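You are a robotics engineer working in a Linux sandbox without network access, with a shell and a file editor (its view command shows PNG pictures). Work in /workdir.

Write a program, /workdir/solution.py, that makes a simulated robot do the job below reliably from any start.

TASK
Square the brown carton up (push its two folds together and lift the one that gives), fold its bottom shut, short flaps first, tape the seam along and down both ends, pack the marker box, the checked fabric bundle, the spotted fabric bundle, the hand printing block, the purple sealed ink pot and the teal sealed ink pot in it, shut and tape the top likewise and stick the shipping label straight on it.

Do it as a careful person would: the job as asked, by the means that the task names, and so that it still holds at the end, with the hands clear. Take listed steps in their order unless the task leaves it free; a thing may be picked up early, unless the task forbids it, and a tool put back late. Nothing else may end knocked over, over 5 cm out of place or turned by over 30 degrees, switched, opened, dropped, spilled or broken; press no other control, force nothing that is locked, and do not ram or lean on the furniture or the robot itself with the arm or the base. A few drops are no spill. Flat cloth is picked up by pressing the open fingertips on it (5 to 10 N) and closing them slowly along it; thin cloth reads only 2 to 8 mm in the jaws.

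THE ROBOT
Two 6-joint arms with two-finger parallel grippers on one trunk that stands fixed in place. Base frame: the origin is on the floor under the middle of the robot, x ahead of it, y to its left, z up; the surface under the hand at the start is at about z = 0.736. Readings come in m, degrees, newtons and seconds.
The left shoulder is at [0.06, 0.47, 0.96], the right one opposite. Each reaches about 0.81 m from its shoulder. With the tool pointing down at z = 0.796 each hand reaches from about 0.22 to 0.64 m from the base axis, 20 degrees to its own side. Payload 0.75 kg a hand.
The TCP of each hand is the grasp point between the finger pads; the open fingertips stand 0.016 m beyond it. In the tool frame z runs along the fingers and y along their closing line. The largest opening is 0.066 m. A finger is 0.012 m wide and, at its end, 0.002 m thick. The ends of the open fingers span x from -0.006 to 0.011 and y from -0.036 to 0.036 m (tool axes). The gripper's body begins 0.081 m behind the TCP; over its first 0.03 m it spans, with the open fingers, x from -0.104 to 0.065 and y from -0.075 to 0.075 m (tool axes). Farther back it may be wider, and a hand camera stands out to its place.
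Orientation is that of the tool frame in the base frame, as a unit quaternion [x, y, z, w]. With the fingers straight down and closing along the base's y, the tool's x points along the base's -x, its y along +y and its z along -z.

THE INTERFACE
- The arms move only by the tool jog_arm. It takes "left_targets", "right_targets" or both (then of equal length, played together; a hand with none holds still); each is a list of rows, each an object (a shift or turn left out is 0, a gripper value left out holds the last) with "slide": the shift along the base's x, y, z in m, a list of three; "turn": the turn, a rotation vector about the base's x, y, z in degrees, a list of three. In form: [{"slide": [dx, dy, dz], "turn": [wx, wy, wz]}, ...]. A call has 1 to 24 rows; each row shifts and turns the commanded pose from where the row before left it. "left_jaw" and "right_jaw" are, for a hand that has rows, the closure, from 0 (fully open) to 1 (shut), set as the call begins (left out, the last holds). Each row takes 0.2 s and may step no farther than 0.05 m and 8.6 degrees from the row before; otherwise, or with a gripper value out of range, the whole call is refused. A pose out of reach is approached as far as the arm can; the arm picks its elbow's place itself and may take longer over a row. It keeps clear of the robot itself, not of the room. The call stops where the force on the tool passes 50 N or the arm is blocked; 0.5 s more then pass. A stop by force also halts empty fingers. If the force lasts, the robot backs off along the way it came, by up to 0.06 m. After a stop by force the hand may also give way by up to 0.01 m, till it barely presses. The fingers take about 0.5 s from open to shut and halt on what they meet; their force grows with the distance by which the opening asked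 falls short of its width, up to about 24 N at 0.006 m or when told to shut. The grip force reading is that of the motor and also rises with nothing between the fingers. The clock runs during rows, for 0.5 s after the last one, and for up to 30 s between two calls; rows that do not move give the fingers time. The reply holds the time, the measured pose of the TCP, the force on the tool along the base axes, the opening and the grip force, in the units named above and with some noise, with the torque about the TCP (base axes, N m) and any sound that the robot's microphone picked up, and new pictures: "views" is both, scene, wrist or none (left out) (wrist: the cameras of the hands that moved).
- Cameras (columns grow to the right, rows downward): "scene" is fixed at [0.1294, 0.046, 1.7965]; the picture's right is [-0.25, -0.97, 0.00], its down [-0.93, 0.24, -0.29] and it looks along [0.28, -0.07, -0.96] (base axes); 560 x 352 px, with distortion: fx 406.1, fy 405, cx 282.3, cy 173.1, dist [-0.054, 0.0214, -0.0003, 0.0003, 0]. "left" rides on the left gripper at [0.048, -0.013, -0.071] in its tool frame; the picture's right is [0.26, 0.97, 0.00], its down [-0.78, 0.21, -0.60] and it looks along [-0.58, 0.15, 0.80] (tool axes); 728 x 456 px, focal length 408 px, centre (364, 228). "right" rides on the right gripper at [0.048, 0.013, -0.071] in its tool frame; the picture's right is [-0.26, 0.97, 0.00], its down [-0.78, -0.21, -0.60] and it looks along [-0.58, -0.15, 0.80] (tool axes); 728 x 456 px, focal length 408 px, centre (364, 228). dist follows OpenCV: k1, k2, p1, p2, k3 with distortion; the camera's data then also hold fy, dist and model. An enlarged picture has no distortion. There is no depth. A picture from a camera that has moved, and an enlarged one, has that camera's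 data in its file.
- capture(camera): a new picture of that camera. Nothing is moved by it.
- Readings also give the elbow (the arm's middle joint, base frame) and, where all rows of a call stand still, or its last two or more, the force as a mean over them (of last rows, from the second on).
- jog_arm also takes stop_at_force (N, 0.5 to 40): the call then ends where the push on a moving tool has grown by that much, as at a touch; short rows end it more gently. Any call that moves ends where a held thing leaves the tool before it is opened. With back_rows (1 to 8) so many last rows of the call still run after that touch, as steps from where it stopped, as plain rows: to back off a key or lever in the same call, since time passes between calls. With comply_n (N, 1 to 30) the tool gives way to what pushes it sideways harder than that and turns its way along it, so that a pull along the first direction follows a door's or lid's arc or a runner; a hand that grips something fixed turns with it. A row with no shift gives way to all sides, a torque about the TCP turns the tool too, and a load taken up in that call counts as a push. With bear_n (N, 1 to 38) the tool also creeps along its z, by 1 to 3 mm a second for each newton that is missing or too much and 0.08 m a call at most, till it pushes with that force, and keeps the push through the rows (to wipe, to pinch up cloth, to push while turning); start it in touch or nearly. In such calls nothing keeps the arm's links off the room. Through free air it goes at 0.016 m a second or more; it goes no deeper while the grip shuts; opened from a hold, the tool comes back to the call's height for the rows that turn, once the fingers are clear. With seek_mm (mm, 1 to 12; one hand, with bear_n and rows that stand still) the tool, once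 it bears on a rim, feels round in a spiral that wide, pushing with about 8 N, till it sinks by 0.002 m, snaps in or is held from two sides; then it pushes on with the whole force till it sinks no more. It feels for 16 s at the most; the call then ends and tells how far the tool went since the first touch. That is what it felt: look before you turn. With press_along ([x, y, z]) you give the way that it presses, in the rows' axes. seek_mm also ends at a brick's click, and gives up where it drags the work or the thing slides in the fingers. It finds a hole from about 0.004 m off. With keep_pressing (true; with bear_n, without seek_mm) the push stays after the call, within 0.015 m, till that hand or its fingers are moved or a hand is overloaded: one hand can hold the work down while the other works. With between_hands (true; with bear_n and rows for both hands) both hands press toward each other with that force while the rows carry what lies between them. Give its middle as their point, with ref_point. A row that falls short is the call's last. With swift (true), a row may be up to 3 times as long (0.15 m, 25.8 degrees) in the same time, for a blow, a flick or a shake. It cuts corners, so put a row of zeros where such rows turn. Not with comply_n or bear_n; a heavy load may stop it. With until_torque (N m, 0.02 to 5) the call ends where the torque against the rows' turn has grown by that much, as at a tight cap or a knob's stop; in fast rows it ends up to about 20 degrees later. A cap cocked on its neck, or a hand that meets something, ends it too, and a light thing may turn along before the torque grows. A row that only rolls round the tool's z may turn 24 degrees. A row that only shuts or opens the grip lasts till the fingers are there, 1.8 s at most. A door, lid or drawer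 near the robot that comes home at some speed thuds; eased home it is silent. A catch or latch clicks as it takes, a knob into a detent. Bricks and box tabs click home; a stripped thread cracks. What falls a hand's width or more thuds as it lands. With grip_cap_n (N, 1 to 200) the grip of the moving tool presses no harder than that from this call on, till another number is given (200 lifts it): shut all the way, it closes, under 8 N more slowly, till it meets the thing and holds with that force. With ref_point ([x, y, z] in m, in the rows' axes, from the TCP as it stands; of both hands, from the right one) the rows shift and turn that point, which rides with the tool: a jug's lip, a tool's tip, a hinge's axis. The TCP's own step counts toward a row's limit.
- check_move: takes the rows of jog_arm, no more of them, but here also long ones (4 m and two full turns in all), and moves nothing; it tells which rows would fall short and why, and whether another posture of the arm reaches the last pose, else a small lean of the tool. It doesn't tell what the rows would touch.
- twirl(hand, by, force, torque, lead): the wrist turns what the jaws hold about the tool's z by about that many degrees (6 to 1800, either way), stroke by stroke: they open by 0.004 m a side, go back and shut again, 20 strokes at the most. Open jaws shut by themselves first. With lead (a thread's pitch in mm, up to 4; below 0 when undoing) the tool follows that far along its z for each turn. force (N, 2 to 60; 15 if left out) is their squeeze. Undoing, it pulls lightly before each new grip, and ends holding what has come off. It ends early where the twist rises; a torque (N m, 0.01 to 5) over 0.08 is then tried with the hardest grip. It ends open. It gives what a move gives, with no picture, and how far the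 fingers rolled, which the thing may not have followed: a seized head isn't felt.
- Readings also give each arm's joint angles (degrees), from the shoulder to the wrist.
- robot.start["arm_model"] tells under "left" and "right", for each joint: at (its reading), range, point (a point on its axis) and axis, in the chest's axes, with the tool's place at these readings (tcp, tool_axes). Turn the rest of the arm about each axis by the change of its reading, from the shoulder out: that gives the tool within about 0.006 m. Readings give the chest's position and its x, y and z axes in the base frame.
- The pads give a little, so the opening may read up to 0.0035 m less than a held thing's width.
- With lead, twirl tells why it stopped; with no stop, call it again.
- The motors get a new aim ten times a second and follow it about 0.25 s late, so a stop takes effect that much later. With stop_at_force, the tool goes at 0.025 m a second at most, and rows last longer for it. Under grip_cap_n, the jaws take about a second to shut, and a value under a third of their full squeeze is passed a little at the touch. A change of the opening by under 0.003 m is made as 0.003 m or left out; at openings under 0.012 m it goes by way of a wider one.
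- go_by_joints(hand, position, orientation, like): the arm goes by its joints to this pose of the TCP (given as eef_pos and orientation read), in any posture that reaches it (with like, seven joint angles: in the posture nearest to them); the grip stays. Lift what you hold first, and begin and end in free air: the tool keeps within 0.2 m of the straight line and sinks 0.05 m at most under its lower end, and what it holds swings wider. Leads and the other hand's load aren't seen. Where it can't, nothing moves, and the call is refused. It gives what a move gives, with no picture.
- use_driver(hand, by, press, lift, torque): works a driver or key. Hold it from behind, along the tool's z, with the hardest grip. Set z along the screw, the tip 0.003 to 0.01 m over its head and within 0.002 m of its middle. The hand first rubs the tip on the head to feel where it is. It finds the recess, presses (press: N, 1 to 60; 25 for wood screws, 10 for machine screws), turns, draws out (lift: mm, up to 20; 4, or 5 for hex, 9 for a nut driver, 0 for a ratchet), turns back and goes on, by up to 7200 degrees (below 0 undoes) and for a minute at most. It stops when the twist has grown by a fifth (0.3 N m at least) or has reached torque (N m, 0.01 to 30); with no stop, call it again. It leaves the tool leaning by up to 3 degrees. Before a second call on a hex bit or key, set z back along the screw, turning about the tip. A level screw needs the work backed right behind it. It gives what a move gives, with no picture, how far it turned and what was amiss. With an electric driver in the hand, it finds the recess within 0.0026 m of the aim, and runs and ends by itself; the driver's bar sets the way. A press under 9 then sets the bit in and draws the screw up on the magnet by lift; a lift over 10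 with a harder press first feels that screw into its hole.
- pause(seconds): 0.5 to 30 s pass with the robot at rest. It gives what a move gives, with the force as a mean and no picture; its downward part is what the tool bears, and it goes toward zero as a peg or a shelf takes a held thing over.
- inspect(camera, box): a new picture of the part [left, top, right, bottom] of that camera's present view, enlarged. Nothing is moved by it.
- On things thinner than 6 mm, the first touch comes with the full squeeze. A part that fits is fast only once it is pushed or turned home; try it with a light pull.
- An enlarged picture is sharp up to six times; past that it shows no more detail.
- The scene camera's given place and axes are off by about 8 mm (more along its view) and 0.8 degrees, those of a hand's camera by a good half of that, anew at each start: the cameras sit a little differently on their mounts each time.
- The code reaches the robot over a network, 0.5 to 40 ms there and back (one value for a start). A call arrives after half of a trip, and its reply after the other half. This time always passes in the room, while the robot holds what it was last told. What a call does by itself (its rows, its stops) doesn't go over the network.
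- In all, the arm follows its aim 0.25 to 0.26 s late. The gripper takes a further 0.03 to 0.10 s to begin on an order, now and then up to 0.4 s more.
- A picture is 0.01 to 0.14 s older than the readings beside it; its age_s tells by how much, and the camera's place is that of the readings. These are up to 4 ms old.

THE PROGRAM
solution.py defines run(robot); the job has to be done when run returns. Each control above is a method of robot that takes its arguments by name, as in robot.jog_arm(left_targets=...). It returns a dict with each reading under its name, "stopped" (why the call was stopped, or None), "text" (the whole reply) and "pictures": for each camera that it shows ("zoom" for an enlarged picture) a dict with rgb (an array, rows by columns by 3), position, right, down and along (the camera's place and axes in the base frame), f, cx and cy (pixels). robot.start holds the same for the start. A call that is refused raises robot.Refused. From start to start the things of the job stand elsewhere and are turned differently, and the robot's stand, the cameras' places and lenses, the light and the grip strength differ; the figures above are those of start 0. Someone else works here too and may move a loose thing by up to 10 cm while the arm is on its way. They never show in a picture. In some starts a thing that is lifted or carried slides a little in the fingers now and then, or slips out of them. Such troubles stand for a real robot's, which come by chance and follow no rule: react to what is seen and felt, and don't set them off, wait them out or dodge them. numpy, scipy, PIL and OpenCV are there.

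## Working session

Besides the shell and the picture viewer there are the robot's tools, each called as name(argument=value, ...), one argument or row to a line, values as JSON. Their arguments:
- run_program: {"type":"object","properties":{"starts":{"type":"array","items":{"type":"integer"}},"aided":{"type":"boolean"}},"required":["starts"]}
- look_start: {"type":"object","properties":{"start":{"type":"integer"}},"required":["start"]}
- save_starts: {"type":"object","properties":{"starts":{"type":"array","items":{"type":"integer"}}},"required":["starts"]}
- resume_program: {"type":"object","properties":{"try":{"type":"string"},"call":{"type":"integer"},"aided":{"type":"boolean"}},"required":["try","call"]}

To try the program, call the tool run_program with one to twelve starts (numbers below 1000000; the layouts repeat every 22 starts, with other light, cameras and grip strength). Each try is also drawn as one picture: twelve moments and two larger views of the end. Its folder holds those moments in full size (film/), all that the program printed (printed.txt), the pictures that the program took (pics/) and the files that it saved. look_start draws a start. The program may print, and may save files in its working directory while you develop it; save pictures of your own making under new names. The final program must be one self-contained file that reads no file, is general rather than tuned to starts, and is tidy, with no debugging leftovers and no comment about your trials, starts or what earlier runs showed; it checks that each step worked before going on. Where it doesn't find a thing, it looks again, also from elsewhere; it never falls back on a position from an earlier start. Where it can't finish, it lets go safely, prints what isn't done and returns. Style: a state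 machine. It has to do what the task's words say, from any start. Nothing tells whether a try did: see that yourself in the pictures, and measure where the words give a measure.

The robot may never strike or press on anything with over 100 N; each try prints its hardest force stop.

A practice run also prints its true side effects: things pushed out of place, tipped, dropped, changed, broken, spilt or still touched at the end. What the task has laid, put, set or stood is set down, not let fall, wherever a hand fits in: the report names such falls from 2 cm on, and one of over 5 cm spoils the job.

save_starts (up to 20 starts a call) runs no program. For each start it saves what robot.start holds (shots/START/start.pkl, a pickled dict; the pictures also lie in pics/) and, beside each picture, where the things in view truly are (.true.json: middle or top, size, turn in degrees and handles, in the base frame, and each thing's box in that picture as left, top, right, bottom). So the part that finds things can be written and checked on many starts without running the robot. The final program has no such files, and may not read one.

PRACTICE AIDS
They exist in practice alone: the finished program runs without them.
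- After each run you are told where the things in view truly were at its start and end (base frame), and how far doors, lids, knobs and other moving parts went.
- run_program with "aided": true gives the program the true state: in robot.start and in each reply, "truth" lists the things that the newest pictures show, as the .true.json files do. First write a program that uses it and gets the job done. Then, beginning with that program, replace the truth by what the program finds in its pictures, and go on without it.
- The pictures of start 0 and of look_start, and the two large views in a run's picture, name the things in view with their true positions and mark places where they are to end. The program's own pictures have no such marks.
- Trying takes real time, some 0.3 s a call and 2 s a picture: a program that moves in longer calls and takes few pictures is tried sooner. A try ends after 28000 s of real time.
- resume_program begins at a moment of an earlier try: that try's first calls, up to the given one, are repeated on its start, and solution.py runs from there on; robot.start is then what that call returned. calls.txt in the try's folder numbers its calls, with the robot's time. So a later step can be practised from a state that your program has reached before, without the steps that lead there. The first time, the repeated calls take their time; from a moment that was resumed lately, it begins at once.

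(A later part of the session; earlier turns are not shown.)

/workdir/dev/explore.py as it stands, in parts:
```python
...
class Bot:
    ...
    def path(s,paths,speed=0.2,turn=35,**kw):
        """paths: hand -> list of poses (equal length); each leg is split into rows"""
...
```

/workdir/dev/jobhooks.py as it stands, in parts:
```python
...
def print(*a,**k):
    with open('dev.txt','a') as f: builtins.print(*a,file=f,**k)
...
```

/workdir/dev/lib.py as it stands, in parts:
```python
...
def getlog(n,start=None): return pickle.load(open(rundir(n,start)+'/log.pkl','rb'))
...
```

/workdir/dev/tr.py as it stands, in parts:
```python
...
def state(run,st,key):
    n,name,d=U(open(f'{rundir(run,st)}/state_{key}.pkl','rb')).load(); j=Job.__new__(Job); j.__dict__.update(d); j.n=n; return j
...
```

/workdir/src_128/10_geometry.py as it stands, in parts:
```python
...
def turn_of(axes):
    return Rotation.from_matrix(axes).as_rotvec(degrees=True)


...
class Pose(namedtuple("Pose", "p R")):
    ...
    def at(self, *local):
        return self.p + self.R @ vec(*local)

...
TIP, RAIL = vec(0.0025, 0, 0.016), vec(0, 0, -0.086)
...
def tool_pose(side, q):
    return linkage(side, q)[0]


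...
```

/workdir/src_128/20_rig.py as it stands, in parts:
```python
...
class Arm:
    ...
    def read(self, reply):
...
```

```bash
cd /workdir; cat src/20_rig.py
```

```text
# ----------------------------------------------------------------- cameras

# Colours are log(red / green) and log(blue / green), less the same of the table's top.
PALETTE = {"table": (0, 0), "grey": (0.13, 0.1), "card": (0.34, -0.2), "tape": (0.55, -0.8), "red": (1.1, 0),
           "blue": (-0.47, 0.58), "teal": (-0.5, 0.16), "purple": (0.38, 0.62), "pink": (0.42, 0.25),
           "green": (-0.3, -0.3), "lilac": (0.22, 0.35)}


class View:
    """A picture, the pose of its camera (axes: right, down, along) and how the table looks to that camera."""

    def __init__(self, picture, pose, tint=None):
        self.rgb, self.pose, self.tint = picture["rgb"], pose, tint
        self.f = vec(picture["f"], picture.get("fy") or picture["f"])
        self.centre = vec(picture["cx"], picture["cy"]) - 0.5
        self.dist = picture.get("dist")

    def project(self, points):
        d = self.pose.local(points)
        xy = d[..., :2] / np.maximum(d[..., 2:], 1e-3)
        if self.dist is not None:
            r2 = (xy ** 2).sum(-1, keepdims=True)
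            xy = xy * (1 + r2 * (self.dist[0] + r2 * self.dist[1]))
        return self.centre + self.f * xy

    def rays(self, pixels):
        xy = (np.asarray(pixels, float) - self.centre) / self.f
        if self.dist is not None:
            r2 = (xy ** 2).sum(-1, keepdims=True)
            xy = xy / (1 + r2 * (self.dist[0] + r2 * self.dist[1]))
        return np.concatenate([xy, np.ones_like(xy[..., :1])], -1) @ self.pose.R.T

    def at_height(self, pixels, z):
        rays = self.rays(pixels)
        return self.pose.p + rays * ((z - self.pose.p[2]) / rays[..., 2:])

    def shows(self, pixels, border=2):
        rows, columns = self.rgb.shape[:2]
        return ((pixels >= border) & (pixels <= vec(columns, rows) - 1 - border)).all(-1)

    @cached_property
    def shades(self):
        """Each pixel's two colour numbers and its log brightness."""
        red, green, blue = cv2.split(np.log(cv2.GaussianBlur(np.float32(self.rgb), (0, 0), 0.8) + 4))
        return np.dstack([red - green, blue - green, green])

    def shades_at(self, points):
        columns, rows = np.int32(np.clip(self.project(points), 0, vec(*self.rgb.shape[1::-1]) - 1)).T
        return self.shades[rows, columns]

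    @cached_property
    def colours(self):
        shades = self.shades - self.tint
        nearest = np.argmin([((shades[..., :2] - colour) ** 2).sum(-1) for colour in PALETTE.values()], axis=0)
        colours = {name: nearest == index for index, name in enumerate(PALETTE)}
        colours["table"] &= shades[..., 2] > -0.8
        paper = np.uint8(colours["grey"] & (shades[..., 2] > 0))
        colours["white"] = cv2.morphologyEx(paper, cv2.MORPH_CLOSE, np.ones((7, 7), np.uint8)) > 0
        return colours

    def painted(self, *names):
        return np.any([self.colours[name] for name in names], axis=0)

    def evidence(self, colours):
        return np.float32(self.painted(*colours)) - np.float32(self.painted("table"))


def stated_pose(picture):
    u, _, vt = np.linalg.svd(np.column_stack([picture["right"], picture["down"], picture["along"]]))
    return Pose(np.array(picture["position"], float), u @ vt)


def scene_camera(stated, error):
    return Pose(stated.p + error[:3], turned(error[3:]) @ stated.R)


def hand_camera(side, q, stated, error):
    """Where a hand's camera truly is; `error` holds the joints' zero errors and the shift and turn of its mount."""
    on_tool = tool_pose(side, q).inverse().then(stated)
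    return tool_pose(side, q + error[:6]).then(Pose(on_tool.p + error[6:9], turned(error[9:]) @ on_tool.R))


# -------------------------------------------------------------------- arms

class Arm:
    """One arm: its readings, corrected to true poses, and what it has been told."""

    SAG = vec(0, 0.22, -0.17, 0, 0, 0), vec(0, 0.146, 0.162, 0.69, 0.16, 0.66)
    FRICTION = vec(0.1, 0.2, 0.16, 0.1, 0.2, 0.19), vec(0, 0.083, 0.079, 0.2, 0.064, 0)
    STIFFNESS = vec(73, 220, 260, 57, 100, 9.5)

    def __init__(self, name, side):
        self.name, self.side = name, side
        self.error = np.zeros(12)
        self.push_point, self.jaw = TIP, WIDE
        self.reading = self.read_q = self.opening = self.tint = self.table = None
        self.aim = self.goal_q = self.push = self.twist = self.trim = self.strain = self.driven = None

    def read(self, reply):
        name = self.name
        self.reading = Pose(np.array(reply[name + "_eef_pos"], float),
                            Rotation.from_quat(reply[name + "_orientation"]).as_matrix())
        coarse = np.delete(reply[name + "_joint angles"], 2)
        fine = joints_for(self.side, self.reading, coarse)[0]
        self.read_q = fine if abs(coarse[4]) > 8 else np.r_[fine[:3], coarse[3:]]
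        self.opening = reply[name + "_opening"]

    @property
    def q(self):
        return self.read_q + self.error[:6]

    @property
    def pose(self):
        return tool_pose(self.side, self.q)

    @property
    def goal(self):
        return tool_pose(self.side, self.goal_q)

    @property
    def holds(self):
        return self.jaw == SHUT and self.opening > 0.0012

    def rest(self):
        """Take note that the robot now aims at the pose where the arm stands."""
        self.aim, self.goal_q = self.reading, self.q
        self.strain = np.zeros(6)
        self.relax()

    def relax(self, push=(0, 0, 0)):
        """From the next move on, press with nothing but the given force."""
        self.push, self.twist, self.trim, self.driven = vec(*push), np.zeros(3), np.zeros(6), np.zeros(6)

    def correct(self, gain):
        """Trim the aim by what the joints now miss their goal."""
        miss = self.goal_q - self.q
        wanting = np.abs(miss) > vec(0.06, 0.08, 0.08, 0.25, 0.2, 0.4)
        self.trim = np.clip(self.trim + gain * miss * wanting, -3, 3)
        self.driven = np.where(wanting, np.sign(miss), self.driven)

    def levers(self, q):
        tool, axes, points = linkage(self.side, q)
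        return np.cross(axes, tool.at(*self.push_point) - points)

    def lag(self):
        return self.goal.at(*self.push_point) - self.pose.at(*self.push_point)

    def give(self, direction):
        """How far the hand yields along a direction for each newton."""
        return float(((self.levers(self.goal_q) @ direction) ** 2 / self.STIFFNESS).sum())

    def aims(self, track):
        """The poses to command so that the joints follow a track in spite of sag, friction and the push wanted."""
        torques = self.levers(track[-1]) @ self.push + linkage(self.side, track[-1])[1] @ self.twist
        strains = np.linspace(self.strain, self.trim + np.degrees(torques / self.STIFFNESS), len(track) + 1)
        aims = []
        for q, strain in zip(track, strains[1:]):
            self.driven = np.clip(self.driven + (q - self.goal_q) / 0.1, -1, 1)
            self.goal_q, self.strain = q, strain
            load = weight_torques(self.side, q)
            lead = (self.FRICTION[0] + self.FRICTION[1] * np.abs(load)) * self.driven - self.SAG[0] - self.SAG[1] * load
            aims.append(tool_pose(self.side, q - self.error[:6] + lead + strain))
        return aims

    def row_to(self, aim):
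        row = {"slide": (aim.p - self.aim.p).tolist(), "turn": turn_of(aim.R @ self.aim.R.T).tolist()}
        self.aim = aim
        return row


def steps_between(a, b, slide, turn):
    return math.ceil(max(norm(b.p - a.p) / slide, norm(turn_of(b.R @ a.R.T)) / turn, 1e-9))


def subdivided(paths, slide, turn):
    """Paths of equal length, given from their starts, in steps that are small enough and keep time."""
    steps = {arm: [] for arm in paths}
    for leg in range(1, len(next(iter(paths.values())))):
        count = max(steps_between(path[leg - 1], path[leg], slide, turn) for path in paths.values())
        for arm, path in paths.items():
            steps[arm] += [path[leg - 1].toward(path[leg], step / count) for step in range(1, count + 1)]
    return steps


def evened(tracks, most=7):
    """Joint tracks of equal length, given from their starts, with more steps where a joint would turn fast."""
    jumps = np.max([np.abs(np.diff(track, axis=0)).max(1) for track in tracks.values()], axis=0)
    return {arm: [q for a, b, jump in zip(track, track[1:], jumps) for q in np.linspace(a, b, int(jump / most) + 2)[1:]]
            for arm, track in tracks.items()}


class Rig:
    """The robot, moved and seen in true coordinates."""

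    ROW_TIME, MAX_ROWS, MAX_SLIDE, MAX_TURN = 0.2, 24, 0.049, 8.5

    def __init__(self, robot):
        self.robot = robot
        self.left, self.right = self.arms = Arm("left", 1), Arm("right", -1)
        self.scene_error, self.scene_tint = np.zeros(6), None
        self.scene_picture = robot.start["pictures"]["scene"]
        self.reply, self.sounds = None, Counter()
        self.note(robot.start)
        for arm in self.arms:
            arm.rest()

    def note(self, reply):
        self.sounds.update((reply.get("heard") or "").split(", "))
        if "left_eef_pos" in reply:
            self.reply = reply
            for arm in self.arms:
                arm.read(reply)

    def call(self, control, **arguments):
        try:
            reply = getattr(self.robot, control)(**arguments)
        except self.robot.Refused as refusal:
            raise Trouble(f"{control} was refused: {refusal}") from refusal
        self.note(reply)
        return reply

    def drive(self, arms, control, **arguments):
        """A call that moves arms. Where it is cut short, they are left aiming at where they stand."""
        try:
            reply = self.call(control, **arguments)
            if reply["stopped"] or "out of reach" in reply["text"]:
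                raise Trouble(reply["stopped"] or "a pose was out of reach")
        except Trouble:
            for arm in arms:
                arm.rest()
            raise

    def go_by_joints(self, arm, q):
        """Go to a posture through free air; afterwards the robot's aim is known exactly."""
        arm.aim = arm.aims([q])[0]
        self.drive([arm], "go_by_joints", hand=arm.name, position=arm.aim.p.tolist(), like=np.insert(q, 2, 0).tolist(),
                   orientation=Rotation.from_matrix(arm.aim.R).as_quat().tolist())

    def cross(self, arm, track, **options):
        """Play a joint track in free air; where the wrist passes through straight, only going by joints works."""
        track = np.vstack([arm.goal_q, track])
        bend = track[:, 4] * np.sign(track[-1, 4])
        if bend.min() < 0:
            before = max(np.flatnonzero(bend < -12), default=0)
            after = min(np.flatnonzero(bend > 12), default=len(track) - 1)
            self.play({arm: track[:before + 1]}, **options)
            self.go_by_joints(arm, track[after])
            track = track[after:]
        self.play({arm: track}, **options)

    def play(self, tracks, jaws=None, **options):
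        """Play joint tracks of equal length, a row for each entry; `jaws` gives openings."""
        for arm in tracks.keys() & (jaws or {}):
            arm.jaw, options[arm.name + "_jaw"] = jaws[arm], 1 - jaws[arm] / WIDE
        aims = subdivided({arm: [arm.aim] + arm.aims(track) for arm, track in tracks.items()},
                          self.MAX_SLIDE, self.MAX_TURN)
        length = len(next(iter(aims.values())))
        for part in np.array_split(np.arange(length), math.ceil(length / self.MAX_ROWS)):
            rows = {arm.name + "_targets": [arm.row_to(aims[arm][i]) for i in part] for arm in tracks}
            self.drive(tracks, "jog_arm", **rows, **options)

    def pace(self, speed):
        """The shift and the turn of a row at a speed."""
        return speed * self.ROW_TIME, float(np.clip(speed * self.ROW_TIME * 230, 2, 7))

    def move(self, paths, speed=0.15, **options):
        """Take each hand straight to a pose, or through a list of poses; all hands keep step."""
        paths = {arm: [arm.goal] + ([path] if isinstance(path, Pose) else list(path)) for arm, path in paths.items()}
        tracks = {arm: [arm.goal_q] for arm in paths}
        for arm, poses in subdivided(paths, *self.pace(speed)).items():
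            for pose in poses:
                q, margin = joints_for(arm.side, pose, tracks[arm][-1])
                if margin < 0:
                    raise Trouble(f"the {arm.name} hand cannot reach {np.round(pose.p, 2)}")
                tracks[arm].append(q)
        self.play(evened(tracks), **options)

    def swing(self, postures, speed=0.2, **options):
        """Take each arm to a posture by even turns of its joints."""
        rows = 1
        for arm, q in postures.items():
            if (q < JOINT_RANGE[:, 0]).any() or (q > JOINT_RANGE[:, 1]).any() or q[2] < 20:
                raise Trouble(f"the {arm.name} arm cannot take the posture {np.round(q)}")
            if q[4] * arm.goal_q[4] < 0:
                straight = arm.goal_q + (q - arm.goal_q) * arm.goal_q[4] / (arm.goal_q[4] - q[4])
                bent = vec(0, 0, 0, 0, math.copysign(12, q[4]), 0)
                self.swing({arm: straight - bent}, speed, **options)
                self.go_by_joints(arm, straight + bent)
            way = {arm: [tool_pose(arm.side, q) for q in np.linspace(arm.goal_q, q, 3)]}
            rows = max(rows, len(subdivided(way, *self.pace(speed))[arm]), math.ceil(np.abs(q - arm.goal_q).max() / 8))
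        self.play({arm: np.linspace(arm.goal_q, q, rows + 1)[1:] for arm, q in postures.items()}, **options)

    def hold(self, *arms, rows=1, **options):
        self.play({arm: [arm.goal_q] * rows for arm in arms}, **options)

    def grip(self, openings, **options):
        self.hold(*openings, rows=3, jaws=openings, **options)

    def settle(self, *arms, within=0.0012, tries=3, gain=0.85):
        """Trim the aim of hands that stand in free air until they are where they were sent."""
        for _ in range(tries):
            off = [arm for arm in arms if norm(arm.lag()) > within]
            if not off:
                return
            for arm in off:
                arm.correct(gain)
            self.hold(*off)

    def view_of(self, picture, arm=None):
        stated = stated_pose(picture)
        if arm is None:
            return View(picture, scene_camera(stated, self.scene_error), self.scene_tint)
        return View(picture, hand_camera(arm.side, arm.read_q, stated, arm.error), arm.tint)

    def look(self, arm):
        return self.view_of(self.call("capture", camera=arm.name)["pictures"][arm.name], arm)

    def enlarge(self, centre, radius):
        """The scene camera's picture of what lies within a radius of a point, as the robot gives it."""
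        whole = self.view_of(self.scene_picture)
        size = vec(*whole.rgb.shape[1::-1])
        half = np.minimum(whole.f[0] * radius / norm(centre - whole.pose.p) * size / size[1], size / 2)
        middle = np.clip(whole.project(centre), half, size - half)
        box = [int(round(v)) for v in (*(middle - half), *(middle + half))]
        return self.call("inspect", camera="scene", box=box)["pictures"]["zoom"]

    def overlook(self, centre, radius):
        return self.view_of(self.enlarge(centre, radius))
```

```bash
cd /workdir; sed -n 900,1040p src/60_job.py; cat src/45_things.py
```

```text
    def best_grip(self, good, pose, grips):
        """Of some grips on a good at a pose, the hand's pose that is easiest and keeps clear, and its merit."""
        hand, carton = hand_points(good.gape), [np.vstack(self.carton.pieces())]

        def merit(grip):
            q, points = posture(1, grip), grip.points(hand)
            if ease(q) < -20:
                return -200
            room = min(self.room(points, good), clearance(points, carton) - 0.009, 0.004)
            return min(ease(q), 3) + 1500 * room - 25 * abs(grip.R[2, 1]) - 0.01 * abs(q[5] + 40)

        best = max((pose.then(placed(0, 0, 0, turn)).then(grip) for grip in grips for turn in range(0, 360, good.period)), key=merit)
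        return best, merit(best)

    def square_grip(self, good):
        """The grip with which a good can be stowed, if the hand can take it so where it lies."""
        grip = self.best_grip(good, good.pose, good.square_grips)[0]
        return grip if ease(posture(1, grip)) > -2 else None

    @property
    def above_pick(self):
        """Higher than the carton's flaps, and a little farther from them."""
        return lifted(1, self.pick.moved(0.1 * level(shoulder(1) - self.pick.p)), 0.235)

    def grip_good(self, grip):
        rig, left, good = self.rig, self.left, self.goods[0]
        self.pick, over = grip, grip.moved(0.045 * UP)
        rig.swing({left: posture(1, self.above_pick)}, jaws={left: good.gape - 0.007 * (self.mishaps % 2)})
        rig.move({left: over})
        rig.settle(left)
        self.confirm(good, rig.look(left))
        for height in (0.028, 0.014, 0):
            rig.move({left: grip.moved(height * UP)}, speed=0.04)
            if left.lag()[2] < -0.008:
                raise Trouble(f"the fingers do not get down beside the {good.name}")
        rig.settle(left, within=0.002, tries=1)
        rig.grip({left: SHUT}, grip_cap_n=10)

    def take_good(self):
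        rig, left, good = self.rig, self.left, self.goods[0]
        self.see_carton()
        self.check_site(self.standing_sites[1], 2)
        self.find(good, left)
        if self.carton.contains(good.pose.p):
            return self.next_good
        grip = self.square_grip(good)
        if not grip:
            return self.draw_good_near
        self.grip_good(grip)
        self.check_good()
        rig.move({left: grip.moved(0.045 * UP)}, speed=0.05)
        self.check_good()
        rig.move({left: self.above_pick}, speed=0.12)
        return self.stow_good

    def draw_good_near(self):
        """Take a good that lies too far off for a square grip any way at all, and slide it to a better place."""
        rig, left, good = self.rig, self.left, self.goods[0]
        grip, start = self.best_grip(good, good.pose, good.far_grips)[0], good.pose
        body = np.array(list(itertools.product(*np.linspace(good.low, good.high, 5).T)))
        home = bearing(shoulder(1) - start.p)

        def hand(pose):
            return pose.then(start.inverse().then(grip))

        def merit(pose):
            swept = np.vstack([start.toward(pose, done).points(body) for done in (0.5, 1)])
            room = min(self.room(swept, good), clearance(swept, [np.vstack(self.carton.pieces())]), 0.008)
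            return (self.best_grip(good, pose, [good.grip()])[1] + self.best_grip(good, pose, [start.inverse().then(grip)])[1]
                    + 1000 * room - 40 * norm(pose.p - start.p) - 0.02 * abs(wrap(pose.yaw - start.yaw)))

        shifts = [np.zeros(3)] + [length * heading(home + aside) for length in (0.025, 0.05, 0.08) for aside in (-50, 0, 50)]
        end = max((start.swung(start.p, UP, turn).moved(shift) for shift in shifts for turn in range(-45, 46, 15)), key=merit)
        self.grip_good(grip)
        rig.move({left: [hand(start.toward(end, done)).moved(0.002 * (done < 1) * UP) for done in (0, 0.33, 0.67, 1)]}, speed=0.04)
        self.withdraw(left)
        self.find(good, left)
        if not self.square_grip(good):
            raise Trouble(f"the {good.name} is still out of reach")
        return self.take_good

    def put_down_good(self):
        """If the left hand holds a good, put it back where it lay."""
        rig, left = self.rig, self.left
        if left.holds and left.opening > 0.01 and self.pick:
            if norm(left.goal.p - self.pick.p) > 0.06:
                self.rise(left)
                rig.swing({left: posture(1, self.above_pick)}, speed=0.12)
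                rig.move({left: self.pick.moved(0.045 * UP)}, speed=0.12)
            place, self.pick = self.pick, None
            rig.move({left: place}, speed=0.03)

    def review_good(self):
        self.put_down_good()
        self.withdraw(*self.rig.arms)
        self.see_carton()
        return self.take_good if self.stands_at(self.standing_sites[1], 1.5) else self.brace

    def check_good(self):
        if abs(self.left.opening - self.goods[0].width + 0.002) > 0.006:
            raise Trouble(f"the {self.goods[0].name} is not in the hand")

    def stow_good(self):
        rig, left, good, carton = self.rig, self.left, self.goods[0], self.carton.pose
        hand = carton.then(good.stowed())
        inward = carton.R @ (-0.25 * good.slot.p[1] * Y)
        entry = tip_at(carton.at(0, 0.025 - good.along, 0.23), carton.R @ pitched(-Y, good.lean + 12))
        rig.swing({left: posture(1, entry)}, speed=0.12)
        self.confirm_carton()
        self.check_good()
        rig.move({left: hand.moved(inward + 0.12 * UP)}, speed=0.06)
        rig.settle(left)
        for height in (0.09, 0.07, 0.05, 0.03, 0.01):
            rig.move({left: hand.moved(inward * min(1, height / 0.1) + height * UP)}, speed=0.05)
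            if height > 0.02 and left.lag()[2] < -0.01:
                raise Trouble("the hand does not go into the carton")
        rig.move({left: hand.moved(-0.001 * UP)}, speed=0.02)
        rig.settle(left, within=0.002, tries=1)
        rig.grip({left: good.width + 0.009})
        rig.move({left: [hand.moved(inward * 0.5 + 0.05 * UP), hand.moved(inward + 0.12 * UP), entry]}, speed=0.07)
        rig.grip({left: SHUT}, grip_cap_n=10)
        if left.opening > 0.01:
            raise Trouble(f"the {good.name} has come out again")
        rig.grip({left: WIDE}, grip_cap_n=200)
        self.park(left)
        return self.next_good

    def next_good(self):
        self.goods.pop(0)
        self.pick = None
        self.end_stage()
        return self.take_good if self.goods else self.brace

    # ---- labelling

    def take_label(self):
        """Pinch the end of the label that stands out from the feeder, and peel it off."""
        rig, right = self.rig, self.right
        self.slide_carton(self.taping_sites[1], slack=2)
        self.find(self.label, right, LABEL_HEIGHT)


class Good(Thing):
    """A thing to pack. `hold` tells where the fingers take it (along it, how high, how wide it is there) and how the
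    hand leans; `slot` is its pose in the carton, and `turns` are the headings from which it looks the same."""

    def __init__(self, name, colour, pieces, patch, period, hold, slot):
        super().__init__(name, (colour,), pieces, patch, period)
        self.along, self.height, self.width, self.lean = hold
        self.slot, self.gape = placed(*slot), min(self.width + 0.02, WIDE)

    def grip(self, roll=0.0):
        """The hand's pose in the good's frame."""
        return tip_at(vec(self.along, 0, self.height + 0.02 * abs(sin(roll))), rot(X, roll) @ pitched(X, self.lean))

    @property
    def square_grips(self):
        return [self.grip(roll) for roll in (0, 4, -4, 8, -8)]

    @property
    def far_grips(self):
        """Grips that reach farther, as they lean more and may sit askew."""
        along = -0.025 if self.period == 180 else self.along
        return [tip_at(vec(along, 0, self.height + 0.02 * abs(sin(roll))), rot(heading(skew), roll) @ pitched(heading(skew), 34))
                for skew in ((0, 10, -10, 18, -18) if self.period > 15 else (0,)) for roll in (0, 5, -5, 10, -10, 14, -14)]

    def stowed(self):
        """The hand's pose in the carton. It only just fits between the long flaps, so it rolls to reach aside."""
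        upright = self.slot.then(self.grip())
        rolled = [upright.swung(upright.at(*TIP), Y, roll) for roll in np.arange(-25, 25, 0.5)]
        hand = min(rolled, key=lambda pose: abs(pose.at(*RAIL)[0]))
        foot = np.vstack(self.pieces) * vec(1, 1, 0)
        return hand.moved((self.slot.p[2] - hand.then(self.grip().inverse()).points(foot)[:, 2].min()) * UP)


def goods():
    box = [brick((-0.055, -0.0225, 0), (0.055, 0.0225, 0.02))]
    bundle = [brick((-0.049, -0.02, 0.005), (0.049, 0.02, 0.028))]
    block = [brick((-0.024, -0.024, 0.003), (0.024, 0.024, 0.02)), drum(0, 0, 0.011, 0.02, 0.043)]
    pot = [drum(0, 0, 0.022, 0.03, 0.041)]
    return [
        Good("marker box", "blue", box, 0.07, 180, (-0.002, 0.005, 0.045, 25), (0.033, -0.056, 0.007, -90)),
        Good("checked fabric bundle", "pink", bundle, 0.08, 180, (0.024, 0.007, 0.042, 2), (0.036, 0.061, 0.006, -90)),
        Good("spotted fabric bundle", "green", bundle, 0.08, 180, (0.025, 0.007, 0.042, 2), (-0.036, 0.063, 0.006, -90)),
        Good("hand printing block", "card", block, 0.05, 90, (0.004, 0.024, 0.024, 34), (-0.034, -0.074, 0.007, -96)),
        Good("purple ink pot", "purple", pot, 0.045, 15, (0.004, 0.023, 0.044, 26), (-0.036, -0.018, 0.006, -96)),
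        Good("teal ink pot", "teal", pot, 0.045, 15, (0.003, 0.023, 0.044, 22), (0.032, -0.044, 0.027, -90))]


def tape_gun():
    handle = np.vstack([brick((x, 0.023, -0.012), (-0.165, 0.045, 0.012)) for x in (-0.294, -0.26, -0.23)])
    return Thing("tape gun", ("red", "tape"), [GUN_TAPE[0], handle], 0.11, 360, (-0.1045, 0.059))


def shipping_label():
    return Thing("shipping label", ("white",), [brick((-0.057, -0.038, 0), (0.057, 0.038, 0))], 0.09, 180)


# The gun's frame has its origin in the roller, x from the handle toward the roller and z along the roller's axle.
ROLLER, GUN_HEIGHT, HANDLE, LABEL_HEIGHT = 0.012, 0.029, 0.022, 0.075
FEEDER = [brick((-0.034, -0.059, -LABEL_HEIGHT), (0.086, 0.059, 0)), brick((-0.057, -0.038, -0.005), (0, 0.038, 0))]
GUN_GRIP = tip_at(vec(-0.169, 0.034, -0.024), pitched(X, 43))
GUN_TAPE = [drum(-0.1045, 0.059, 0.054, -0.024, 0.024),
            np.vstack([drum(0, 0, ROLLER, -0.024, 0.024), drum(-0.06, 0.07, 0.001, -0.024, 0.024)])]


def gun_held(droop=1.5, along=0.0, across=0.0):
    """The gun's pose in the tool frame, once it has turned and slid between the fingers."""
    return GUN_GRIP.inverse().then(placed(along, 0, across, 0).swung(vec(-0.224, 0, 0.012), Y, droop))


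def label_grip(slant):
    """The hand's pose in the label's frame; it comes from the right, at this angle to the label's length."""
    return tip_at(vec(-0.051, -0.02, 0), frame(heading(slant) * sin(78) - UP * cos(78), -UP))


def hanging_label():
    """The three thirds of the label as they hang from the fingers, in the frame that it was taken in."""
    edges = np.cumsum([vec(-0.057, 0, 0)] + [0.038 * vec(cos(droop), 0, -sin(droop)) for droop in (4, 18, 24)], axis=0)
    held = placed(0, 0, 0, 0).swung(vec(-0.051, -0.02, 0), X, -22)
    return [held.points([edge + y * Y for edge in pair for y in (-0.038, 0.038)]) for pair in zip(edges, edges[1:])]


def gun_taping(y, z, lean):
    """The gun's pose in the frame of the carton's lid, with its roller on the seam's plane."""
    forward, aside = -UP * cos(lean) - Y * sin(lean), -Y * cos(lean) + UP * sin(lean)
    return Pose(vec(0, y, z), np.column_stack([forward, aside, np.cross(forward, aside)]))
```

```bash
cd /workdir; cat dev/tr.py; cat dev/sum.sh; cat tmp/gf.py; ls runs/128_start2; grep -n "==" runs/128_start2/dev.txt | sed -n 15,40p
```

```text
exec(open('/workdir/dev/lib.py').read())
class U(pickle.Unpickler):
    def persistent_load(s,n): return globals().get(n)
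def state(run,st,key):
    n,name,d=U(open(f'{rundir(run,st)}/state_{key}.pkl','rb')).load(); j=Job.__new__(Job); j.__dict__.update(d); j.n=n; return j
def trace(run,st,key,count,hands='lr',skip=0,frame=None):
    j=state(run,st,key); S=frame or j.carton.pose; L=[e for e in getlog(run,st) if j.n+skip<e['n']<=j.n+skip+count]
    for e in L:
        if 'q' not in e or e['name'] in('inspect','capture'): continue
        s=f"{e['n']}"
        for n,side in (('left',1),('right',-1)):
            if n[0] not in hands: continue
            P,G=tool_pose(side,e['q'][n]),tool_pose(side,e['goal'][n]); i=lambda v:' '.join(str(int(round(x))) for x in v)
            s+=f" | {n[0]} tip {i(S.local(P.at(*TIP))*1000)} e {i((P.at(*TIP)-G.at(*TIP))@S.R*1000)} rot {i(turn_of(P.R@G.R.T)@S.R)} push {i(e['push'][n]@S.R)} F {i(-np.array(e['r'][n+'_ft_force'])@S.R)} op {e['r'][n+'_opening']*1000:.1f}"
        print(s,e['r'].get('heard') or '')
if __name__=='__main__' and len(sys.argv)>1:
    a=sys.argv; trace(int(a[1]),int(a[2]),a[3],int(a[4]),*(a[5:6] or ['lr']),*map(int,a[6:7]))
#!/bin/bash
# sum.sh run : troubles of each start
for d in /workdir/runs/$1_start*; do echo "-- ${d##*start}"; grep -nE '^[a-z_]+: |NOTE|Traceback|Error|done' $d/dev.txt | cut -c1-${2:-120}; done
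exec(open('/workdir/dev/cv.py').read())
import os,glob
for d in sorted(glob.glob('/workdir/runs/11[04]_start*')):
    run,st=os.path.basename(d).split('_start'); run,st=int(run),int(st)
    try: j=state(run,st,'stow_good')
    except Exception: continue
    print(run,st,' '.join(f"{e['r']['left_opening']*1000:.1f}/{e['r']['left_grip_force']:.0f}" for e in getlog(run,st) if j.n-3<=e['n']<=j.n+14 and 'left_opening' in e['r'] and e['name']=='jog_arm'))
calls.txt
dev.txt
film
film.png
log.pkl
pics
printed.txt
s194_fold_back.png
s310_tape_far_end.png
s388_let_go.png
s645_fold_back1.png
s725_tape_far_end1.png
s799_l_done.png
s800_check_label.png
solution.py
state_brace.pkl
state_carry_over.pkl
state_carry_over1.pkl
state_check_label.pkl
state_check_tape.pkl
state_check_tape1.pkl
state_crease_walls.pkl
state_end.pkl
state_fold_back.pkl
state_fold_back1.pkl
state_fold_front.pkl
state_fold_front1.pkl
state_fold_left.pkl
state_fold_left1.pkl
state_fold_right.pkl
state_fold_right1.pkl
state_get_ready.pkl
state_lay_label.pkl
state_lay_over.pkl
state_let_go.pkl
state_line_up.pkl
state_next_good.pkl
state_next_good1.pkl
state_next_good2.pkl
state_next_good3.pkl
state_next_good4.pkl
state_next_good5.pkl
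state_press_label.pkl
state_put_gun_back.pkl
state_put_gun_back1.pkl
state_review_flaps.pkl
state_review_flaps1.pkl
state_see_which_way_up.pkl
state_square_up.pkl
state_stand_up.pkl
state_stand_up1.pkl
state_stow_good.pkl
state_stow_good1.pkl
state_stow_good2.pkl
state_stow_good3.pkl
state_stow_good4.pkl
state_stow_good5.pkl
state_take_good.pkl
state_take_good1.pkl
state_take_good2.pkl
state_take_good3.pkl
state_take_good4.pkl
state_take_good5.pkl
state_take_gun.pkl
state_take_gun1.pkl
state_take_gun2.pkl
state_take_gun3.pkl
state_take_label.pkl
state_take_stock.pkl
state_tape_far_end.pkl
state_tape_far_end1.pkl
state_tape_near_end.pkl
state_tape_near_end1.pkl
state_tape_seam.pkl
state_tape_seam1.pkl
state_turn_straight.pkl
views.pkl
39:== 222 review_flaps1 t=327 k=0.57
43:== 232 take_gun2 t=343 k=0.57
45:== 244 tape_near_end t=360 k=0.57
48:== 258 tape_seam t=380 k=0.57
52:== 299 tape_far_end t=429 k=0.57
55:== 310 put_gun_back t=446 k=0.57
56:== 326 check_tape t=479 k=0.57
61:== 331 turn_straight t=486 k=0.57
66:== 347 lay_over t=511 k=0.57
68:== 366 see_which_way_up t=548 k=0.57
71:== 369 stand_up1 t=548 k=0.57
74:== 384 let_go t=573 k=0.57
76:== 388 take_good t=582 k=0.57
81:== 404 stow_good t=600 k=0.57
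84:== 420 next_good t=631 k=0.57
85:== 420 take_good1 t=631 k=0.57
89:== 435 stow_good1 t=648 k=0.57
92:== 451 next_good1 t=677 k=0.57
93:== 451 take_good2 t=677 k=0.57
97:== 463 stow_good2 t=692 k=0.57
100:== 479 next_good2 t=721 k=0.57
101:== 479 take_good3 t=721 k=0.57
105:== 494 stow_good3 t=739 k=0.57
108:== 509 next_good3 t=767 k=0.57
109:== 509 take_good4 t=767 k=0.57
113:== 524 stow_good4 t=786 k=0.57
```

```bash
cd /workdir; sed -n 74,86p runs/128_start2/dev.txt | cut -c1-200; grep -n -i "crack\|broke" runs/128_start2/*.txt | head; cat dev/cv.py; cat > tmp/mk1.py <<'E'
exec(open('/workdir/dev/cv.py').read())
run,st=map(int,sys.argv[1].split('_'))
j=state(run,st,'take_good')
for e in getlog(run,st):
    if j.n<e['n']<=j.n+22 and 'q' in e and e['name']=='jog_arm':
        P,G=tool_pose(1,e['q']['left']),tool_pose(1,e['goal']['left'])
        print(e['n'],np.round(P.at(*TIP)*1000),np.round((P.at(*TIP)-G.at(*TIP))*1000,1),np.round(turn_of(P.R@G.R.T),1),'F',e['r']['left_ft_force'],'op',e['r']['left_opening'],e['r']['left_grip_force'],e['r'].get('heard'))
E
python3 tmp/mk1.py 128_2
```

```text
== 384 let_go t=573 k=0.57
       
== 388 take_good t=582 k=0.57
      card 0.98 table 0.017   389  seen [0.4   0.005] 3 th 90/None err [ 8. -0.  2.] 0.6 t90 
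      site off 4 1
    marker scene [-4.  3.] 1 hand [-3.  4.] 1 sh 0.69
403 NOTE heard: crack
== 404 stow_good t=600 k=0.57
    cc [-0.2  0.9  0.2]
    in: mark [ 26. -56.  16.] 0 
== 420 next_good t=631 k=0.57
== 420 take_good1 t=631 k=0.57
      card 0.90 table 0.017   421  seen [0.399 0.006] 3 th 90/None err [ 8. -0.  2.] 0.5 t90 
runs/128_start2/dev.txt:80:403 NOTE heard: crack
exec(open('/workdir/dev/tr.py').read().replace("__name__=='__main__'","False"))
def hand_parts(op,skip=0.0):
    P={}
    for s in (1,-1):
        pts=[]
        for d in (skip,0.06,0.065,0.09):
            w,t=np.interp(d,[0,0.065],[0.006,0.027]),np.interp(d,[0,0.06],[0.002,0.027])
            pts+=[(0.0025*(1-d/0.09)+x,s*(op/2+y),d) for x in (-w,w) for y in (0,t)]
        P['f+' if s>0 else 'f-']=pts
    P['rail']=brick((-0.018,-0.075,0.09),(0.018,0.075,0.114)); P['cam']=brick((0.03,-0.026,0.086),(0.064,0.026,0.108))
    P['block']=[(x,y,d) for x,d in ((-0.106,0.112),(-0.115,0.133),(-0.075,0.152),(-0.03,0.125),(-0.03,0.15)) for y in (-0.024,0.024)]
    P['wrist']=brick((-0.038,-0.032,0.114),(0.03,0.032,0.24))
    return {k:np.array(v,float)*vec(1,1,-1)+TIP*UP for k,v in P.items()}
_c=np.array([heading(a) for a in range(0,360,3)]); _r=np.random.default_rng(0).normal(size=(500,3))
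DIRS=np.vstack([_c,_c[:,[2,0,1]],_c[:,[1,2,0]],_r/np.linalg.norm(_r,axis=1)[:,None]])
def cgap(A,B,R=np.eye(3)):
    U=DIRS@R.T; return ((A@U.T).min(0)-(B@U.T).max(0)).max()
def carton_parts(c,folds):
    P={}
    for n,f,a in zip('LRBF',c.flaps,folds):
        ax=lambda a:np.column_stack([f.axis,f.outward(a),np.cross(f.axis,f.outward(a))])
        if a is not None: P[n]=(f.sheet(a,FLAP),ax(a))
        P[n+'w']=(f.sheet(0,-c.pose.local(f.hinge)[2]),ax(0))
    return P
def worst(pose,op,parts,skip=0.02,ignore=()):
    H={k:pose.points(v) for k,v in hand_parts(op,skip).items()}; best=(9,'')
    for n,(B,R) in parts.items():
        U=DIRS@R.T; m=(B@U.T).max(0)
        for k,A in H.items():
            if k+n in ignore or k[0]+n in ignore: continue
            g=((A@U.T).min(0)-m).max()
            if g<best[0]: best=(g,k+n)
    return best
def w(*a,**k): g,n=worst(*a,**k); return f'{g*1000:.0f}{n}'
392 [571. 318. 978.] [-1.2 -0.1  1.3] [ 0.2 -0.2  0. ] F [-13.9, 1.1, -1.4] op 0.0648 0.0 None
393 [629. 303. 788.] [0.4 0.7 1.6] [-0.1  0.  -0.1] F [-15.2, 3.6, 2.5] op 0.0648 0.1 None
394 [628. 302. 785.] [-0.3  0.4 -1.8] [-0.1 -0.   0. ] F [-7.8, 1.2, 2.4] op 0.0648 0.1 None
395 [629. 301. 785.] [-0.1 -1.4 -1.3] [-0.1  0.1 -0.3] F [-14.5, 2.5, 0.4] op 0.0648 0.0 None
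396 [627. 301. 786.] [-2.1 -1.4 -0.2] [-0.1  0.4 -0.5] F [20.9, -3.7, -6.5] op 0.0648 0.0 None
398 [627. 302. 769.] [-1.8 -0.3 -0. ] [ 0.1  0.5 -0.1] F [-9.7, 1.0, 2.6] op 0.0648 0.1 None
399 [626. 302. 755.] [-2.5 -0.2  0. ] [ 0.2  0.6 -0. ] F [-12.5, 2.4, 3.6] op 0.0648 0.0 None
400 [629. 301. 745.] [ 0.4 -0.6  3.2] [ 0.  -0.  -0.1] F [-15.7, 2.9, 4.9] op 0.0648 0.1 None
401 [628. 302. 741.] [-0.3  0.1 -0.6] [-0.1 -0.1  0.3] F [5.9, -0.7, 5.5] op 0.0648 0.1 None
402 [627. 302. 740.] [-1.9  0.4 -1.7] [-0.1  0.4  0.5] F [0.0, -0.2, 4.1] op 0.0425 7.5 None
403 [629. 303. 784.] [ 0.1  1.3 -2.6] [0.1 0.2 0.4] F [6.5, -1.0, -7.5] op 0.0397 8.4 crack
404 [573. 319. 974.] [ 0.7  0.7 -2.3] [0.2 0.2 0.2] F [7.3, -1.2, -5.0] op 0.0387 7.6 None
405 [398.  32. 962.] [-1.2  0.9 -2.9] [0.3 0.3 0.1] F [11.4, -11.1, -1.1] op 0.0387 7.7 None
407 [433. -34. 874.] [-1.4  0.  -0.9] [-0.3  0.1 -0. ] F [-6.9, 11.0, 1.6] op 0.0381 7.1 None
408 [435. -33. 874.] [-0.3  0.5 -0.7] [ 0.1 -0.  -0.2] F [-7.5, 11.8, 0.8] op 0.0381 8.6 None
409 [436. -34. 844.] [ 0.8  1.7 -0.7] [0.4 0.  0. ] F [0.4, -1.5, 3.8] op 0.0381 8.0 None
410 [435. -36. 823.] [-0.1  2.1 -1.4] [ 0.5  0.2 -0.1] F [-2.4, 3.3, 3.0] op 0.0381 7.9 None
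```

```bash
cd /workdir; cat > tmp/gf.py <<'E'
exec(open('/workdir/dev/cv.py').read())
import os,glob
for d in sorted(glob.glob('/workdir/runs/'+sys.argv[1]+'_start*')):
    run,st=os.path.basename(d).split('_start'); run,st=int(run),int(st)
    try: j=state(run,st,'stow_good')
    except Exception: continue
    L=[e for e in getlog(run,st) if j.n-3<=e['n']<=j.n+14 and 'left_opening' in e['r'] and e['name']=='jog_arm']
    mx=max(e['r']['left_grip_force'] for e in getlog(run,st) if 'left_grip_force' in e['r'])
    print(run,st,f'{mx:.0f}',' '.join(f"{e['r']['left_opening']*1000:.1f}/{e['r']['left_grip_force']:.0f}"+('*' if e['r'].get('heard') else '') for e in L[1:9]), 'roll %.0f'%np.degrees(np.arcsin(j.pick.R[2,1])), np.round(j.pick.p,2))
E
python3 tmp/gf.py '1[012]?'; grep -l "crack" runs/*/dev.txt
```

```text
105 17 34 44.4/9 44.4/8 44.4/8 44.4/8 44.4/8 44.4/8 44.4/8 44.4/8 roll 0 [0.65 0.24 0.75]
105 6 34 44.6/9 44.6/8 44.6/9 44.6/9 44.6/8 44.6/9 44.6/9 44.6/8 roll 0 [0.63 0.26 0.75]
106 4 34 44.2/8 44.2/8 44.2/8 44.2/8 44.2/8 44.2/8 44.2/8 44.2/8 roll 0 [0.56 0.3  0.75]
110 0 25 43.5/9 43.5/9 43.5/9 43.5/9 43.5/10 43.5/9 43.5/9 43.5/9 roll 0 [0.61 0.3  0.76]
110 11 34 45.6/9 45.6/8 45.6/9 45.6/8 45.6/8 45.6/8 45.6/8 45.6/8 roll 8 [0.62 0.21 0.76]
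110 17 34 44.4/8 44.4/9 44.4/7 44.4/8 44.4/8 44.4/8 44.4/8 44.4/8 roll 0 [0.65 0.24 0.75]
110 4 34 44.2/8 44.2/8 44.2/8 44.2/8 44.2/8 44.2/8 44.2/8 44.2/8 roll 0 [0.56 0.3  0.75]
114 10 34 44.2/10 44.2/9 44.2/10 44.2/10 44.2/9 44.2/9 44.2/9 44.2/9 roll 0 [0.62 0.24 0.76]
114 13 34 45.6/8 45.6/8 45.6/8 45.6/8 45.6/8 45.6/8 45.6/8 45.6/8 roll -8 [0.67 0.37 0.77]
114 14 34 43.5/7 43.5/8 43.5/8 43.5/8 43.5/8 43.5/8 43.5/8 43.5/8 roll 0 [0.61 0.31 0.75]
114 16 34 45.2/8 42.4/9 42.0/8 42.0/8 42.0/7 42.0/8 42.0/8 42.0/7 roll 8 [0.63 0.29 0.76]
114 18 27 44.1/10 44.1/10 44.1/10 44.1/10 44.1/10 44.1/9 44.1/10 44.1/10 roll 0 [0.62 0.24 0.75]
114 19 34 44.9/8 45.2/8 45.2/8 44.9/8 44.9/8 44.9/8 44.9/8 44.9/8 roll 4 [0.63 0.32 0.76]
114 3 28 43.9/7 43.9/8 43.9/8 43.9/8 43.9/8 43.9/8 43.9/8 43.9/8 roll 0 [0.65 0.31 0.76]
114 7 33 45.9/8 45.6/9 45.6/9 45.6/9 45.6/9 45.6/9 45.6/9 45.6/9 roll 8 [0.63 0.27 0.76]
124 13 34 45.6/9 45.6/9 45.6/8 45.6/9 45.6/9 45.6/8 45.6/8 45.6/8 roll -8 [0.67 0.37 0.77]
125 7 33 46.1/8 45.9/8 45.9/7 45.9/7 45.9/7 45.9/8 45.9/8 45.9/7 roll 8 [0.63 0.27 0.76]
128 1 34 44.2/8 44.2/8 44.2/8 44.2/8 44.2/8 44.2/8 44.2/8 44.2/8 roll 0 [0.61 0.31 0.75]
128 12 34 45.2/10 45.2/10 45.2/9 44.0/9 44.0/9 44.0/9 44.0/9 44.0/9 roll -8 [0.66 0.32 0.76]
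128 14 34 43.9/8 43.9/8 43.9/8 43.9/8 43.9/8 43.9/8 43.9/8 43.9/8 roll 0 [0.61 0.29 0.75]
128 16 34 44.8/8 44.0/7 44.0/8 44.0/8 44.0/8 44.0/8 44.0/8 44.0/8 roll 8 [0.63 0.27 0.76]
128 18 27 44.1/10 44.1/10 44.1/10 44.1/10 44.1/10 44.1/10 44.1/10 44.1/10 roll 0 [0.64 0.23 0.75]
128 2 34 42.5/8 39.7/8* 38.7/8 38.7/8 38.1/7 38.1/9 38.1/8 38.1/8 roll 4 [0.63 0.31 0.76]
128 4 34 44.2/10 44.2/10 44.2/9 44.2/9 44.2/9 44.2/9 44.2/9 44.2/10 roll 0 [0.57 0.28 0.75]
128 5 23 45.6/8 45.6/8 45.6/8 45.6/8 45.6/9 45.6/9 45.6/8 45.6/9 roll 8 [0.63 0.27 0.75]
128 6 34 44.5/10 44.5/10 44.5/9 44.5/10 44.5/9 44.5/9 44.5/10 44.5/10 roll 0 [0.64 0.24 0.75]
128 8 34 44.3/8 44.3/8 44.3/8 44.3/8 44.3/8 44.3/8 44.3/8 44.3/8 roll 0 [0.58 0.36 0.77]
128 9 33 43.8/9 43.8/8 43.8/9 43.8/9 43.8/9 43.8/9 43.8/9 43.8/9 roll 0 [0.59 0.17 0.75]
runs/114_start16/dev.txt
runs/128_start2/dev.txt
```

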